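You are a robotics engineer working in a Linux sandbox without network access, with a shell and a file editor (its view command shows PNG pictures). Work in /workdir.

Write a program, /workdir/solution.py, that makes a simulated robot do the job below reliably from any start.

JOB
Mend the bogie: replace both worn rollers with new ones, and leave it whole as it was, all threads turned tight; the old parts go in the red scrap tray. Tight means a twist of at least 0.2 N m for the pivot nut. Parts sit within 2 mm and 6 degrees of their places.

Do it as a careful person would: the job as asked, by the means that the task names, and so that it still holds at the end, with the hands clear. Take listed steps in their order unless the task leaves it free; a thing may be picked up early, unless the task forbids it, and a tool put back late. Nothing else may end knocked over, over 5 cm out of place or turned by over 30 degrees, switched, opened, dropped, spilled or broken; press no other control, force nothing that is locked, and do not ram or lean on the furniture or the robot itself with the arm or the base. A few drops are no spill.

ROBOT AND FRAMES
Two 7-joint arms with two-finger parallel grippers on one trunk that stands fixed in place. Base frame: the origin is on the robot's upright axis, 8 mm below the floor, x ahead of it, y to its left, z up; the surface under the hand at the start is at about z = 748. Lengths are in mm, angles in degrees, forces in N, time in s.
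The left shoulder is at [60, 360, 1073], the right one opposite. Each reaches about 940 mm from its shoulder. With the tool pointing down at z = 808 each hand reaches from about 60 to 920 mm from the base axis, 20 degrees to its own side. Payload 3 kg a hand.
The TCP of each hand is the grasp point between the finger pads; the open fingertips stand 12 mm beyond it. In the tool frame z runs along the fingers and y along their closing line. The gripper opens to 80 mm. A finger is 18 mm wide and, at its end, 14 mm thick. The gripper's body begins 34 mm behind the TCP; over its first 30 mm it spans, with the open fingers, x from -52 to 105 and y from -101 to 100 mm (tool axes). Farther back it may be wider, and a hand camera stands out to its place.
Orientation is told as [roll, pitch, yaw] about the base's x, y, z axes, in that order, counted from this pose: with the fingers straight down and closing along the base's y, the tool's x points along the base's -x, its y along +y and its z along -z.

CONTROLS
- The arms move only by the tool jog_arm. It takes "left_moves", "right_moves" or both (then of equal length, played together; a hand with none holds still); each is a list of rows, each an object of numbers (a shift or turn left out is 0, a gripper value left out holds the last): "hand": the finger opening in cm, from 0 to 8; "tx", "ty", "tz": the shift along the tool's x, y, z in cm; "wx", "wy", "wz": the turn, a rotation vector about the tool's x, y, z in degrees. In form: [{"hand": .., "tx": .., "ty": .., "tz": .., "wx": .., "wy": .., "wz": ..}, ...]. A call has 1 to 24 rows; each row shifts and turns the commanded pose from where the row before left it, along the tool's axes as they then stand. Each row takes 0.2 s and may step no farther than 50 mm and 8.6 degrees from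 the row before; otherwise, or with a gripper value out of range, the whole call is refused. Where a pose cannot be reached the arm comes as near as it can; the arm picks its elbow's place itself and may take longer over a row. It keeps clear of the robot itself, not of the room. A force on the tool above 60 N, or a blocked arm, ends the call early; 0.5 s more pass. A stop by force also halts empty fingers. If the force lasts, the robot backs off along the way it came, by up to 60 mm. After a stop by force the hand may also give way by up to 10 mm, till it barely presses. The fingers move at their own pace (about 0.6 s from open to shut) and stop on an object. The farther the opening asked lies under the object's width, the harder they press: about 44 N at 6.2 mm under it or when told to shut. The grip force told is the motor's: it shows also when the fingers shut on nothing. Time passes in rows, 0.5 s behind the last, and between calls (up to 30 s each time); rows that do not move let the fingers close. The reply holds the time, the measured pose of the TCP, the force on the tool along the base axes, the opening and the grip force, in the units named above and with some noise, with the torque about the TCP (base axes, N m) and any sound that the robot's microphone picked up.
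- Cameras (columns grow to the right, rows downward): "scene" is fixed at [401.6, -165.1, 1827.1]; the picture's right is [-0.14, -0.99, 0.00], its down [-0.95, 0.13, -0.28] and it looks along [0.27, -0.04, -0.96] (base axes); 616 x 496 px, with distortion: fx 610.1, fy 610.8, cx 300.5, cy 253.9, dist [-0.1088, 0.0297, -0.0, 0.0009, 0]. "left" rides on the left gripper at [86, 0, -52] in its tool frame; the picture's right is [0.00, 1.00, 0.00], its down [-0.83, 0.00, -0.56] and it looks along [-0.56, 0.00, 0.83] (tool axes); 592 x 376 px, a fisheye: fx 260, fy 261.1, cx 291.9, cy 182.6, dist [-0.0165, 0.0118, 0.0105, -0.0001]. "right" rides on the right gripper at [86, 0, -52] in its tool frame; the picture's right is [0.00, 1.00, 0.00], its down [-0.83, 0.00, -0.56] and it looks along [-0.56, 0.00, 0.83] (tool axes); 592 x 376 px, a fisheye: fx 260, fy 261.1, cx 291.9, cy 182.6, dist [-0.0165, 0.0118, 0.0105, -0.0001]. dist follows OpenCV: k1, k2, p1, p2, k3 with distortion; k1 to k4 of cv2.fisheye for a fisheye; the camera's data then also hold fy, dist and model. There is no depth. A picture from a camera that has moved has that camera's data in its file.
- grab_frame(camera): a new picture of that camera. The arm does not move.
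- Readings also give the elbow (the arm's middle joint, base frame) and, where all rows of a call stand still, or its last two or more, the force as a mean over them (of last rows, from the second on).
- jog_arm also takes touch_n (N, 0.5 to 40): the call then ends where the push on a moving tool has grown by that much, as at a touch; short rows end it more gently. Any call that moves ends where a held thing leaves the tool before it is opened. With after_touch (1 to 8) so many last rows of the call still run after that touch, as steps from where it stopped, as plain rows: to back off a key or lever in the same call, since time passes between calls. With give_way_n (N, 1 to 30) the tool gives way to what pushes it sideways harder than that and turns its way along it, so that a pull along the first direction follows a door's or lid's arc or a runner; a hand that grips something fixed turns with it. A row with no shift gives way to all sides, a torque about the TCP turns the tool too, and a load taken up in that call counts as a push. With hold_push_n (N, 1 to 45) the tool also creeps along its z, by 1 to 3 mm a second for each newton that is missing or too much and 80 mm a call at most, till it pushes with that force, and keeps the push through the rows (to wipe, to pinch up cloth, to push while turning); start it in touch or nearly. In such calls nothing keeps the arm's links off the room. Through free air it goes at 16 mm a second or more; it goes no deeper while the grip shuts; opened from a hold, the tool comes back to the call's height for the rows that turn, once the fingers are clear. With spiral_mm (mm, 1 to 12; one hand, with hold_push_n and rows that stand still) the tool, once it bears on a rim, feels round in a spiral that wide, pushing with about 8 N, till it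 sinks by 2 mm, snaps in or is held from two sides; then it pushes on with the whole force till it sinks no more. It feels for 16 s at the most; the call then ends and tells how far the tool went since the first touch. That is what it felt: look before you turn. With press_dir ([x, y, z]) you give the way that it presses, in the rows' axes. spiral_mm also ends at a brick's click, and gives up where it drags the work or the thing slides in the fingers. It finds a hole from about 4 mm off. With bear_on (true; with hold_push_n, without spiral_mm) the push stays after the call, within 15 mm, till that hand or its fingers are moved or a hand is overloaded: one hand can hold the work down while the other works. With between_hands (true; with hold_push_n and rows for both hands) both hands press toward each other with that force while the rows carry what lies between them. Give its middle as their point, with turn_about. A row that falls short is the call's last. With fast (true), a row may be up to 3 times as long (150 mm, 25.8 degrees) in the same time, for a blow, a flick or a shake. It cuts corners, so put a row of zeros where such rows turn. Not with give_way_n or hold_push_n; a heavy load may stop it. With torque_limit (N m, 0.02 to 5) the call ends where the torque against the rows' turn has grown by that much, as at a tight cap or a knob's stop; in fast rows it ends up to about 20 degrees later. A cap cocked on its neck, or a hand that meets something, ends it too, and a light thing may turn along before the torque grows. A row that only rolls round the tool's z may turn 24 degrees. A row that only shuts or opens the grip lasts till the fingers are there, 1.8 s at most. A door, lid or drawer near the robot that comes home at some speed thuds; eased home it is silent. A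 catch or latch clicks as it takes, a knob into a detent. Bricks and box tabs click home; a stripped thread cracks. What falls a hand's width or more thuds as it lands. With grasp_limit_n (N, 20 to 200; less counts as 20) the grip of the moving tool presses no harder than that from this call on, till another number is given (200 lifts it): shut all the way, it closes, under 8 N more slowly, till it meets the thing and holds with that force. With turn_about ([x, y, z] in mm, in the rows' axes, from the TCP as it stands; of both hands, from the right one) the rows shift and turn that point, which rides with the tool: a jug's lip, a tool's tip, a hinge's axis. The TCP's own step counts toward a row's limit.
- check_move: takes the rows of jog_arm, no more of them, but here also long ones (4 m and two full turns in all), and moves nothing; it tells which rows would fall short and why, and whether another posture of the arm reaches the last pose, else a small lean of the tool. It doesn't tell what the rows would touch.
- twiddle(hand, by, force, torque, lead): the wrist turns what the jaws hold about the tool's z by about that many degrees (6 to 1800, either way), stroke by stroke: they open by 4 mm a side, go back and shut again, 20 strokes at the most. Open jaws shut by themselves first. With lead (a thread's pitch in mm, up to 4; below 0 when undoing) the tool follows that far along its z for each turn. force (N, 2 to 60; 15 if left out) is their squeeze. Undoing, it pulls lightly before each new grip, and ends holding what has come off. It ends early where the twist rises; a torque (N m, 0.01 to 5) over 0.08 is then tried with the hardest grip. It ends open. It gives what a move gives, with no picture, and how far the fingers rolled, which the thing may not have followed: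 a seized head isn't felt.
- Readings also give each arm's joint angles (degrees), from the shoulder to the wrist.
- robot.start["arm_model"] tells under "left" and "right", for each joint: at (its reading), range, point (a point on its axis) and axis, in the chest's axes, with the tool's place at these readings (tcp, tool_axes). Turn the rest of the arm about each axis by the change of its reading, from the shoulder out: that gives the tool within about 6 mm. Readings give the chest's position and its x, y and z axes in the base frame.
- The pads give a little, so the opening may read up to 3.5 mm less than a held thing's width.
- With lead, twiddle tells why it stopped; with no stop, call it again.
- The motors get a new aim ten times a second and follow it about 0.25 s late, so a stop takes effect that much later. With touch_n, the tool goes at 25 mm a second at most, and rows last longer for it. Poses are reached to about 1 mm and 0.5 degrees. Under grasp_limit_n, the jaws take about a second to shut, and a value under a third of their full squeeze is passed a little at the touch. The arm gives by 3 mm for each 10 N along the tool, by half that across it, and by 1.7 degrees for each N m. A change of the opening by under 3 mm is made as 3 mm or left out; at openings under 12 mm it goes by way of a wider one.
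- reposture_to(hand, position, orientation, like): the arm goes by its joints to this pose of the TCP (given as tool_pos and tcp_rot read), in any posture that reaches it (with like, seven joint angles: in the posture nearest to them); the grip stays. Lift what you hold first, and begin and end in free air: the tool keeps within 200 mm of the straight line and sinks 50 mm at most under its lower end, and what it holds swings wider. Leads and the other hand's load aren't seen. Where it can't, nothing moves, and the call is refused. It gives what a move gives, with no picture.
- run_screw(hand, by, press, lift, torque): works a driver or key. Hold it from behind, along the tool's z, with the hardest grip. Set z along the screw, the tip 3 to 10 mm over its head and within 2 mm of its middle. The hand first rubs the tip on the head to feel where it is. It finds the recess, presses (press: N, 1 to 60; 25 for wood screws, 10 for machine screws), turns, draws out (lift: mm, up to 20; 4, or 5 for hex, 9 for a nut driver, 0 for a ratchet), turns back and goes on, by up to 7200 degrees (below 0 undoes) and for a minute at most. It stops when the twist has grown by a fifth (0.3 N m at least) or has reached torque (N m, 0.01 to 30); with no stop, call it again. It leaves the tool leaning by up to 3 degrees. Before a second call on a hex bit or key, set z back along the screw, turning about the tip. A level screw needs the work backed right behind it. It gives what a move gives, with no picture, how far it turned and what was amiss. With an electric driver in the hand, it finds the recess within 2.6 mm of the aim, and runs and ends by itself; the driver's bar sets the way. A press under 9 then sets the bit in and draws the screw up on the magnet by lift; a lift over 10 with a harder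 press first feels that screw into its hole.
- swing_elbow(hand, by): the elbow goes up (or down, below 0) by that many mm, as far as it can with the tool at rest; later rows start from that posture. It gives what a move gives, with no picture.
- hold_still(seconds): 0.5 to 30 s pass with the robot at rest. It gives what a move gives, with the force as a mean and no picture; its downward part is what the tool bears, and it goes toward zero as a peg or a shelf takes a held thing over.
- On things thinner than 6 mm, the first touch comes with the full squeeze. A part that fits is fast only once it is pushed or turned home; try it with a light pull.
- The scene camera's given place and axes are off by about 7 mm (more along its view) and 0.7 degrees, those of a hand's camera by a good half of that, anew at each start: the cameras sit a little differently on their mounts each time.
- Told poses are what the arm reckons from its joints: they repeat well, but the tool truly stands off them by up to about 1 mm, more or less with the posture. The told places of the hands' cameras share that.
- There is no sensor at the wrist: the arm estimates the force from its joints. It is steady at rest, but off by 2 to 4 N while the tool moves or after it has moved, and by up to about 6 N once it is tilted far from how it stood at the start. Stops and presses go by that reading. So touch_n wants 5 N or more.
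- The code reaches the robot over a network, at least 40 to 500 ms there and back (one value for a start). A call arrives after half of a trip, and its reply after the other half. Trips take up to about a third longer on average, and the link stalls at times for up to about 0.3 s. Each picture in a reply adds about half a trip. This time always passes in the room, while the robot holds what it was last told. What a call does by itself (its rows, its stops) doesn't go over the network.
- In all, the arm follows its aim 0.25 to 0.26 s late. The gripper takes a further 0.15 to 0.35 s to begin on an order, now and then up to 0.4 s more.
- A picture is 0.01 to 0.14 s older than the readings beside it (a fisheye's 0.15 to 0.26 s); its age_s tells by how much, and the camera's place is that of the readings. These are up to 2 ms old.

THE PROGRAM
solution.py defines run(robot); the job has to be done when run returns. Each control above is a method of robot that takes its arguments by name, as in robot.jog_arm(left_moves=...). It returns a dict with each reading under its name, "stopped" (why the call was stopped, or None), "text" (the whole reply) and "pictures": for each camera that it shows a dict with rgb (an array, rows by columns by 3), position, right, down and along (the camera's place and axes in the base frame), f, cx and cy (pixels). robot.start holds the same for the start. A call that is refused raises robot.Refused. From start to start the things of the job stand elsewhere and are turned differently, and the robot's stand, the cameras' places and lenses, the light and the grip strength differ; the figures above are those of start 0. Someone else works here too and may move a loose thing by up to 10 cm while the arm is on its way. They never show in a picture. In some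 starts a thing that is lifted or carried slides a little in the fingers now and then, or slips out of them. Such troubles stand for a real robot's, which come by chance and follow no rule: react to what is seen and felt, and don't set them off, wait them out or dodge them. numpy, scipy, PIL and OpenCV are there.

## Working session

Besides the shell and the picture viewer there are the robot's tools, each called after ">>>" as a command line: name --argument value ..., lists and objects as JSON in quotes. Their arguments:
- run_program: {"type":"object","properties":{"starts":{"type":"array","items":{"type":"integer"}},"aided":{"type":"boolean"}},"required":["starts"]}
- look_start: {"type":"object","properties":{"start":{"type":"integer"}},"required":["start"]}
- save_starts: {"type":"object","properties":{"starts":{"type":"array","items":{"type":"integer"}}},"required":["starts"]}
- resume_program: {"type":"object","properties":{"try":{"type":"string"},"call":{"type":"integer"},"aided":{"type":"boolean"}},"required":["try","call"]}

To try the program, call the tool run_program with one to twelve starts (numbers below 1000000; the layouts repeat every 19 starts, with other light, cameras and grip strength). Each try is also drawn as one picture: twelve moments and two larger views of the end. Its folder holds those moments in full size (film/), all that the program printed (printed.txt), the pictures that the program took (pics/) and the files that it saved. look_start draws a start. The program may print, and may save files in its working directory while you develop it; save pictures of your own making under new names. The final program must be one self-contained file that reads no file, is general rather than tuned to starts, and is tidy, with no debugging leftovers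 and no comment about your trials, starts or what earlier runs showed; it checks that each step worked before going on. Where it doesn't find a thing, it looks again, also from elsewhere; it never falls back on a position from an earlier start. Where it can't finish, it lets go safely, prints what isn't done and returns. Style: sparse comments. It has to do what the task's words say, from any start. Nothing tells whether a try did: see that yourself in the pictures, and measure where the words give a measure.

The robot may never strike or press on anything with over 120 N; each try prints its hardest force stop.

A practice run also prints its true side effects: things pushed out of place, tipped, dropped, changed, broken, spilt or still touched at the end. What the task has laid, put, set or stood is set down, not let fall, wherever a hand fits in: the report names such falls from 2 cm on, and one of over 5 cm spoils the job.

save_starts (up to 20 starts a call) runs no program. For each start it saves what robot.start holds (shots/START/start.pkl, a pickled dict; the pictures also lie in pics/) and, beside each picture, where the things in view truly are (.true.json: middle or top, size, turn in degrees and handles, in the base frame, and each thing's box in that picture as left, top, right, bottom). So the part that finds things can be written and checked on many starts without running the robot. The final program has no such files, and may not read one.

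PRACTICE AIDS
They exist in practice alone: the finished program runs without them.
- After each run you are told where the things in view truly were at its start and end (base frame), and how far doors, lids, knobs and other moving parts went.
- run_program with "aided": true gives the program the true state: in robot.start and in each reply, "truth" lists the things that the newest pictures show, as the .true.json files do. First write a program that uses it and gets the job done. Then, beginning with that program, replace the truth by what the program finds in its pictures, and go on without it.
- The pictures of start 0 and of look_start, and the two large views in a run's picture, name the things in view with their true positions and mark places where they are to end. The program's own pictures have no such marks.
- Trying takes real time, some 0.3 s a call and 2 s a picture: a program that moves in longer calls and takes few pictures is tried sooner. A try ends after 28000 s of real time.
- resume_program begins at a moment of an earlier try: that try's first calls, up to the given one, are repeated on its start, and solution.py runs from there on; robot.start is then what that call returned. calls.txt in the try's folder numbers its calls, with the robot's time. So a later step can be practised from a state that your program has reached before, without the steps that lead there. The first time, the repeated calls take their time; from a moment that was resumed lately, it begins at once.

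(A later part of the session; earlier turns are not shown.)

>>> run_program --starts '[812,813,814,815,816,817,818,819,820,821,822,823]'

```text
start 812: the program ran to its end; ended at 696 s after 259 calls; force stops 0; side effects: none; picture: runs/068_start812/film.png
truly, at the start (base frame, mm): side plate middle [757.0, -96.0, 853.0], turned -94.0 degrees; new roller middle [846.0, 51.0, 779.0], turned -41.0 degrees; new roller middle [619.0, -12.0, 779.0], turned 90.0 degrees; pivot nut middle [757.0, -96.0, 869.0], turned 91.0 degrees; worn roller middle [761.0, -48.0, 817.0], turned -94.0 degrees; worn roller middle [754.0, -144.0, 817.0], turned -94.0 degrees; red scrap tray top [757.0, -316.0, 753.0], turned -94.0 degrees; red steel tray middle [757.0, -316.0, 767.0], turned -94.0 degrees
truly, at the end (base frame, mm): side plate middle [757.0, -96.0, 853.0], turned -94.0 degrees; new roller middle [760.0, -48.0, 817.0], turned -105.0 degrees; new roller middle [754.0, -143.0, 817.0], turned 101.0 degrees; pivot nut middle [757.0, -96.0, 865.0], turned -111.0 degrees; worn roller middle [760.0, -264.0, 783.0], turned -94.0 degrees; worn roller middle [752.0, -368.0, 783.0], turned -63.0 degrees; red scrap tray top [757.0, -316.0, 753.0], turned -94.0 degrees; red steel tray middle [757.0, -316.0, 767.0], turned -94.0 degrees
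The bogie is mended.

start 813: the program ran to its end; ended at 783 s after 281 calls; force stops 0; side effects: none; picture: runs/068_start813/film.png
truly, at the start (base frame, mm): side plate middle [773.0, -78.0, 844.0], turned -91.0 degrees; new roller middle [814.0, 115.0, 770.0], turned 128.0 degrees; new roller middle [639.0, 200.0, 770.0], turned -115.0 degrees; pivot nut middle [773.0, -78.0, 859.0], turned 121.0 degrees; worn roller middle [774.0, -30.0, 808.0], turned -91.0 degrees; worn roller middle [773.0, -126.0, 808.0], turned -91.0 degrees; red scrap tray top [785.0, -298.0, 744.0], turned -91.0 degrees; red steel tray middle [785.0, -298.0, 758.0], turned -91.0 degrees
truly, at the end (base frame, mm): side plate middle [774.0, -78.0, 844.0], turned -91.0 degrees; new roller middle [775.0, -30.0, 808.0], turned 112.0 degrees; new roller middle [773.0, -126.0, 808.0], turned -106.0 degrees; pivot nut middle [773.0, -78.0, 856.0], turned 155.0 degrees; worn roller middle [748.0, -235.0, 774.0], turned -106.0 degrees; worn roller middle [782.0, -351.0, 774.0], turned -61.0 degrees; red scrap tray top [785.0, -298.0, 744.0], turned -91.0 degrees
The bogie is mended.

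start 814: the program ran to its end; ended at 757 s after 265 calls; force stops 0; side effects: none; picture: runs/068_start814/film.png
truly, at the start (base frame, mm): side plate middle [780.0, -147.0, 837.0], turned -95.0 degrees; new roller middle [813.0, 127.0, 763.0], turned -104.0 degrees; new roller middle [824.0, 26.0, 763.0], turned 112.0 degrees; pivot nut middle [780.0, -147.0, 849.0], turned -95.0 degrees; worn roller middle [785.0, -99.0, 801.0], turned -95.0 degrees; worn roller middle [776.0, -195.0, 801.0], turned -95.0 degrees; red scrap tray top [774.0, -367.0, 737.0], turned -95.0 degrees
truly, at the end (base frame, mm): side plate middle [781.0, -147.0, 837.0], turned -96.0 degrees; new roller middle [785.0, -99.0, 801.0], turned -140.0 degrees; new roller middle [776.0, -195.0, 801.0], turned 121.0 degrees; pivot nut middle [780.0, -147.0, 849.0], turned -46.0 degrees; worn roller middle [769.0, -419.0, 767.0], turned -126.0 degrees; worn roller middle [807.0, -319.0, 767.0], turned -35.0 degrees; red scrap tray top [774.0, -367.0, 737.0], turned -95.0 degrees; red steel tray middle [774.0, -367.0, 751.0], turned -95.0 degrees
The bogie is mended.

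start 815: the program ran to its end; ended at 776 s after 276 calls; force stops 0; side effects: none; picture: runs/068_start815/film.png
truly, at the start (base frame, mm): side plate middle [744.0, -17.0, 844.0], turned -91.0 degrees; new roller middle [905.0, 265.0, 770.0], turned -65.0 degrees; new roller middle [724.0, 204.0, 770.0], turned -61.0 degrees; pivot nut middle [744.0, -17.0, 857.0], turned 40.0 degrees; worn roller middle [745.0, 31.0, 808.0], turned -91.0 degrees; worn roller middle [744.0, -65.0, 808.0], turned -91.0 degrees; red scrap tray top [756.0, -237.0, 744.0], turned -91.0 degrees; red steel tray middle [756.0, -237.0, 758.0], turned -91.0 degrees
truly, at the end (base frame, mm): side plate middle [744.0, -17.0, 844.0], turned -91.0 degrees; new roller middle [745.0, 31.0, 808.0], turned -111.0 degrees; new roller middle [744.0, -65.0, 808.0], turned -92.0 degrees; pivot nut middle [744.0, -17.0, 857.0], turned -109.0 degrees; worn roller middle [758.0, -184.0, 774.0], turned -113.0 degrees; worn roller middle [757.0, -289.0, 774.0], turned -61.0 degrees; red scrap tray top [756.0, -237.0, 744.0], turned -91.0 degrees
The bogie is mended.

start 816: the program ran to its end; ended at 715 s after 230 calls; force stops 0; side effects: none; picture: runs/068_start816/film.png
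truly, at the start (base frame, mm): side plate middle [772.0, -219.0, 844.0], turned -95.0 degrees; new roller middle [770.0, -64.0, 770.0], turned -120.0 degrees; new roller middle [836.0, 40.0, 770.0], turned 162.0 degrees; pivot nut middle [772.0, -219.0, 858.0], turned 138.0 degrees; worn roller middle [776.0, -171.0, 808.0], turned -95.0 degrees; worn roller middle [767.0, -267.0, 808.0], turned -95.0 degrees; red scrap tray top [767.0, -439.0, 744.0], turned -95.0 degrees; red steel tray middle [767.0, -439.0, 758.0], turned -95.0 degrees
truly, at the end (base frame, mm): side plate middle [772.0, -219.0, 844.0], turned -95.0 degrees; new roller middle [776.0, -171.0, 808.0], turned -95.0 degrees; new roller middle [768.0, -267.0, 808.0], turned -159.0 degrees; pivot nut middle [772.0, -219.0, 857.0], turned 134.0 degrees; worn roller middle [771.0, -387.0, 774.0], turned -125.0 degrees; worn roller middle [763.0, -492.0, 774.0], turned -110.0 degrees; red scrap tray top [767.0, -439.0, 744.0], turned -95.0 degrees; red steel tray middle [767.0, -439.0, 758.0], turned -95.0 degrees
The bogie is mended.

start 817: the program ran to its end; ended at 687 s after 227 calls; force stops 0; side effects: none; picture: runs/068_start817/film.png
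truly, at the start (base frame, mm): side plate middle [740.0, -228.0, 852.0], turned -97.0 degrees; new roller middle [660.0, -120.0, 778.0], turned -164.0 degrees; new roller middle [831.0, -90.0, 778.0], turned -111.0 degrees; pivot nut middle [740.0, -228.0, 865.0], turned -97.0 degrees; worn roller middle [745.0, -181.0, 816.0], turned -97.0 degrees; worn roller middle [734.0, -276.0, 816.0], turned -97.0 degrees; red scrap tray top [728.0, -449.0, 752.0], turned -97.0 degrees
truly, at the end (base frame, mm): side plate middle [740.0, -229.0, 852.0], turned -97.0 degrees; new roller middle [745.0, -181.0, 816.0], turned -111.0 degrees; new roller middle [734.0, -276.0, 816.0], turned -74.0 degrees; pivot nut middle [740.0, -228.0, 865.0], turned -115.0 degrees; worn roller middle [736.0, -396.0, 782.0], turned -127.0 degrees; worn roller middle [720.0, -501.0, 782.0], turned -112.0 degrees; red scrap tray top [728.0, -449.0, 752.0], turned -97.0 degrees; red steel tray middle [728.0, -449.0, 766.0], turned -97.0 degrees
The bogie is mended.

start 818: the program ran to its end; ended at 710 s after 238 calls; force stops 0; side effects: none; picture: runs/068_start818/film.png
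truly, at the start (base frame, mm): side plate middle [756.0, 94.0, 842.0], turned -85.0 degrees; new roller middle [646.0, 251.0, 768.0], turned -109.0 degrees; new roller middle [800.0, 271.0, 768.0], turned 84.0 degrees; pivot nut middle [756.0, 94.0, 854.0], turned -85.0 degrees; worn roller middle [752.0, 142.0, 806.0], turned -85.0 degrees; worn roller middle [761.0, 46.0, 806.0], turned -85.0 degrees; red scrap tray top [792.0, -123.0, 742.0], turned -85.0 degrees; red steel tray middle [792.0, -123.0, 756.0], turned -85.0 degrees
truly, at the end (base frame, mm): side plate middle [756.0, 94.0, 842.0], turned -85.0 degrees; new roller middle [760.0, 46.0, 806.0], turned -149.0 degrees; new roller middle [752.0, 142.0, 806.0], turned 59.0 degrees; pivot nut middle [756.0, 94.0, 854.0], turned 24.0 degrees; worn roller middle [789.0, -73.0, 772.0], turned -85.0 degrees; worn roller middle [797.0, -177.0, 772.0], turned -66.0 degrees; red scrap tray top [792.0, -124.0, 742.0], turned -85.0 degrees
The bogie is mended.

start 819: the program ran to its end; ended at 700 s after 247 calls; force stops 0; side effects: none; picture: runs/068_start819/film.png
truly, at the start (base frame, mm): side plate middle [775.0, -38.0, 834.0], turned -96.0 degrees; new roller middle [699.0, 156.0, 760.0], turned 174.0 degrees; new roller middle [824.0, 199.0, 760.0], turned -71.0 degrees; pivot nut middle [775.0, -38.0, 847.0], turned -2.0 degrees; worn roller middle [781.0, 9.0, 798.0], turned -96.0 degrees; worn roller middle [770.0, -86.0, 798.0], turned -96.0 degrees; red scrap tray top [766.0, -259.0, 734.0], turned -96.0 degrees; red steel tray middle [766.0, -259.0, 748.0], turned -96.0 degrees
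truly, at the end (base frame, mm): side plate middle [776.0, -38.0, 834.0], turned -96.0 degrees; new roller middle [770.0, -86.0, 798.0], turned -178.0 degrees; new roller middle [781.0, 10.0, 798.0], turned -123.0 degrees; pivot nut middle [775.0, -38.0, 847.0], turned -167.0 degrees; worn roller middle [772.0, -207.0, 764.0], turned -111.0 degrees; worn roller middle [762.0, -310.0, 764.0], turned -81.0 degrees; red scrap tray top [766.0, -259.0, 734.0], turned -96.0 degrees
The bogie is mended.

start 820: the program ran to its end; ended at 841 s after 291 calls; force stops 0; side effects: none; picture: runs/068_start820/film.png
truly, at the start (base frame, mm): side plate middle [778.0, 70.0, 841.0], turned -84.0 degrees; new roller middle [620.0, 100.0, 767.0], turned 15.0 degrees; new roller middle [671.0, 337.0, 767.0], turned 16.0 degrees; pivot nut middle [778.0, 70.0, 854.0], turned -84.0 degrees; worn roller middle [773.0, 118.0, 805.0], turned -84.0 degrees; worn roller middle [782.0, 22.0, 805.0], turned -84.0 degrees; red scrap tray top [814.0, -148.0, 741.0], turned -84.0 degrees; red steel tray middle [814.0, -148.0, 755.0], turned -84.0 degrees
truly, at the end (base frame, mm): side plate middle [778.0, 70.0, 841.0], turned -85.0 degrees; new roller middle [773.0, 117.0, 805.0], turned 6.0 degrees; new roller middle [782.0, 22.0, 805.0], turned -23.0 degrees; pivot nut middle [778.0, 70.0, 854.0], turned -48.0 degrees; worn roller middle [770.0, -90.0, 771.0], turned -40.0 degrees; worn roller middle [823.0, -200.0, 771.0], turned -84.0 degrees; red scrap tray top [814.0, -148.0, 741.0], turned -84.0 degrees
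The bogie is mended.

start 821: the program ran to its end; ended at 628 s after 225 calls; force stops 0; side effects: none; picture: runs/068_start821/film.png
truly, at the start (base frame, mm): side plate middle [738.0, -128.0, 835.0], turned -96.0 degrees; new roller middle [692.0, 14.0, 761.0], turned 65.0 degrees; new roller middle [812.0, 176.0, 761.0], turned 118.0 degrees; pivot nut middle [738.0, -128.0, 851.0], turned 132.0 degrees; worn roller middle [743.0, -80.0, 799.0], turned -96.0 degrees; worn roller middle [732.0, -176.0, 799.0], turned -96.0 degrees; red scrap tray top [729.0, -348.0, 735.0], turned -96.0 degrees; red steel tray middle [729.0, -348.0, 749.0], turned -96.0 degrees
truly, at the end (base frame, mm): side plate middle [738.0, -128.0, 835.0], turned -96.0 degrees; new roller middle [732.0, -176.0, 799.0], turned 43.0 degrees; new roller middle [743.0, -80.0, 799.0], turned 67.0 degrees; pivot nut middle [738.0, -128.0, 848.0], turned 133.0 degrees; worn roller middle [735.0, -297.0, 765.0], turned -127.0 degrees; worn roller middle [723.0, -402.0, 765.0], turned -111.0 degrees; red scrap tray top [729.0, -348.0, 735.0], turned -96.0 degrees; red steel tray middle [729.0, -348.0, 749.0], turned -96.0 degrees
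The bogie is mended.

start 822: the program ran to its end; ended at 772 s after 260 calls; force stops 0; side effects: none; picture: runs/068_start822/film.png
truly, at the start (base frame, mm): side plate middle [762.0, -30.0, 843.0], turned -93.0 degrees; new roller middle [846.0, 232.0, 769.0], turned -14.0 degrees; new roller middle [715.0, 267.0, 769.0], turned -160.0 degrees; pivot nut middle [762.0, -30.0, 860.0], turned -172.0 degrees; worn roller middle [764.0, 18.0, 807.0], turned -93.0 degrees; worn roller middle [759.0, -78.0, 807.0], turned -93.0 degrees; red scrap tray top [766.0, -250.0, 743.0], turned -93.0 degrees; red steel tray middle [766.0, -250.0, 757.0], turned -93.0 degrees
truly, at the end (base frame, mm): side plate middle [762.0, -30.0, 843.0], turned -93.0 degrees; new roller middle [764.0, 18.0, 807.0], turned -61.0 degrees; new roller middle [759.0, -78.0, 807.0], turned 167.0 degrees; pivot nut middle [762.0, -30.0, 856.0], turned -115.0 degrees; worn roller middle [767.0, -198.0, 773.0], turned -108.0 degrees; worn roller middle [766.0, -301.0, 773.0], turned -78.0 degrees; red scrap tray top [767.0, -251.0, 743.0], turned -93.0 degrees
The bogie is mended.

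start 823: the program ran to its end; ended at 702 s after 239 calls; force stops 0; side effects: none; picture: runs/068_start823/film.png
truly, at the start (base frame, mm): side plate middle [747.0, 51.0, 835.0], turned -86.0 degrees; new roller middle [763.0, 249.0, 761.0], turned -11.0 degrees; new roller middle [635.0, 297.0, 761.0], turned -10.0 degrees; pivot nut middle [747.0, 51.0, 849.0], turned 81.0 degrees; worn roller middle [743.0, 99.0, 799.0], turned -86.0 degrees; worn roller middle [750.0, 3.0, 799.0], turned -86.0 degrees; red scrap tray top [776.0, -167.0, 735.0], turned -86.0 degrees; red steel tray middle [776.0, -167.0, 749.0], turned -86.0 degrees
truly, at the end (base frame, mm): side plate middle [746.0, 51.0, 835.0], turned -86.0 degrees; new roller middle [744.0, 99.0, 799.0], turned -38.0 degrees; new roller middle [750.0, 3.0, 799.0], turned -51.0 degrees; pivot nut middle [747.0, 51.0, 848.0], turned -37.0 degrees; worn roller middle [774.0, -115.0, 765.0], turned -86.0 degrees; worn roller middle [781.0, -220.0, 765.0], turned -71.0 degrees; red scrap tray top [776.0, -167.0, 735.0], turned -86.0 degrees
The bogie is mended.
```

```bash
cd /workdir && for d in runs/067_* runs/068_*; do echo "$d slips $(grep -c hold_still $d/calls.txt) twiddles $(grep -c twiddle $d/calls.txt)"; done; md5sum solution.py dev/final_067.py runs/068_start823/solution.py; grep -n "#" solution.py; tail -15 solution.py
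```

```text
runs/067_start800 slips 0 twiddles 6
runs/067_start801 slips 0 twiddles 7
runs/067_start802 slips 0 twiddles 5
runs/067_start803 slips 2 twiddles 5
runs/067_start804 slips 1 twiddles 7
runs/067_start805 slips 0 twiddles 6
runs/067_start806 slips 0 twiddles 4
runs/067_start807 slips 0 twiddles 5
runs/067_start808 slips 0 twiddles 5
runs/067_start809 slips 0 twiddles 5
runs/067_start810 slips 0 twiddles 5
runs/067_start811 slips 0 twiddles 5
runs/068_start812 slips 1 twiddles 5
runs/068_start813 slips 0 twiddles 6
runs/068_start814 slips 0 twiddles 6
runs/068_start815 slips 2 twiddles 6
runs/068_start816 slips 0 twiddles 5
runs/068_start817 slips 0 twiddles 5
runs/068_start818 slips 0 twiddles 6
runs/068_start819 slips 0 twiddles 6
runs/068_start820 slips 0 twiddles 7
runs/068_start821 slips 0 twiddles 4
runs/068_start822 slips 1 twiddles 6
runs/068_start823 slips 0 twiddles 6
60d8300344339cba3cd27d9d2591ebef  solution.py
60d8300344339cba3cd27d9d2591ebef  dev/final_067.py
60d8300344339cba3cd27d9d2591ebef  runs/068_start823/solution.py
104:# Sizes in mm; heights are counted from the bench.
115:# A part's z is along its hole. Rims are the edges on its end faces; width is what the jaws close on.
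815:# Where an item is to go: poses() lists the choices, entry is how far it slides over a pin, watch is an item to be
816:# looked at first, toll weighs against a mere stop on the way, and hover is the room left for the fingers under it.
928:    # Getting about
1002:    # Finding things
1152:    # Choosing grips and places
1288:    # Moving parts
1442:    # The nut
1529:    # The job
                print(f"The {arm.hand} arm could not withdraw: {trouble}.")
                self.recover()


def run(robot):
    job = Job(robot)
    steps = job.steps()
    try:
        while steps:
            steps[0][1]()
            steps.pop(0)
        print("The bogie is mended.")
    except Exception as trouble:
        print(f"Stopped because {trouble}. Not done: {'; '.join(name for name, _ in steps)}.")
    job.withdraw()
```

View /workdir/runs/068_start813/film.png

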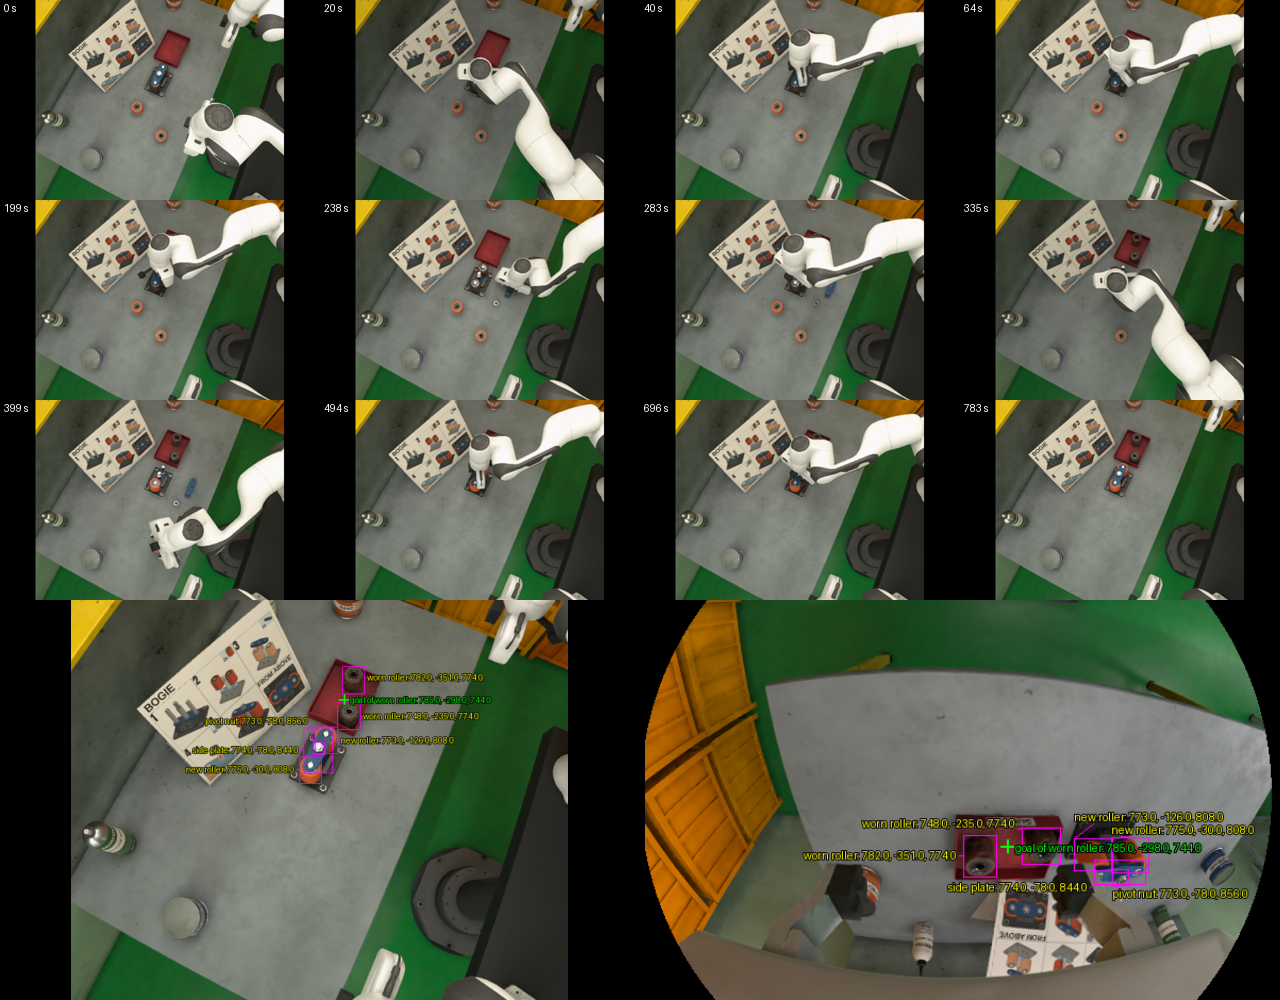

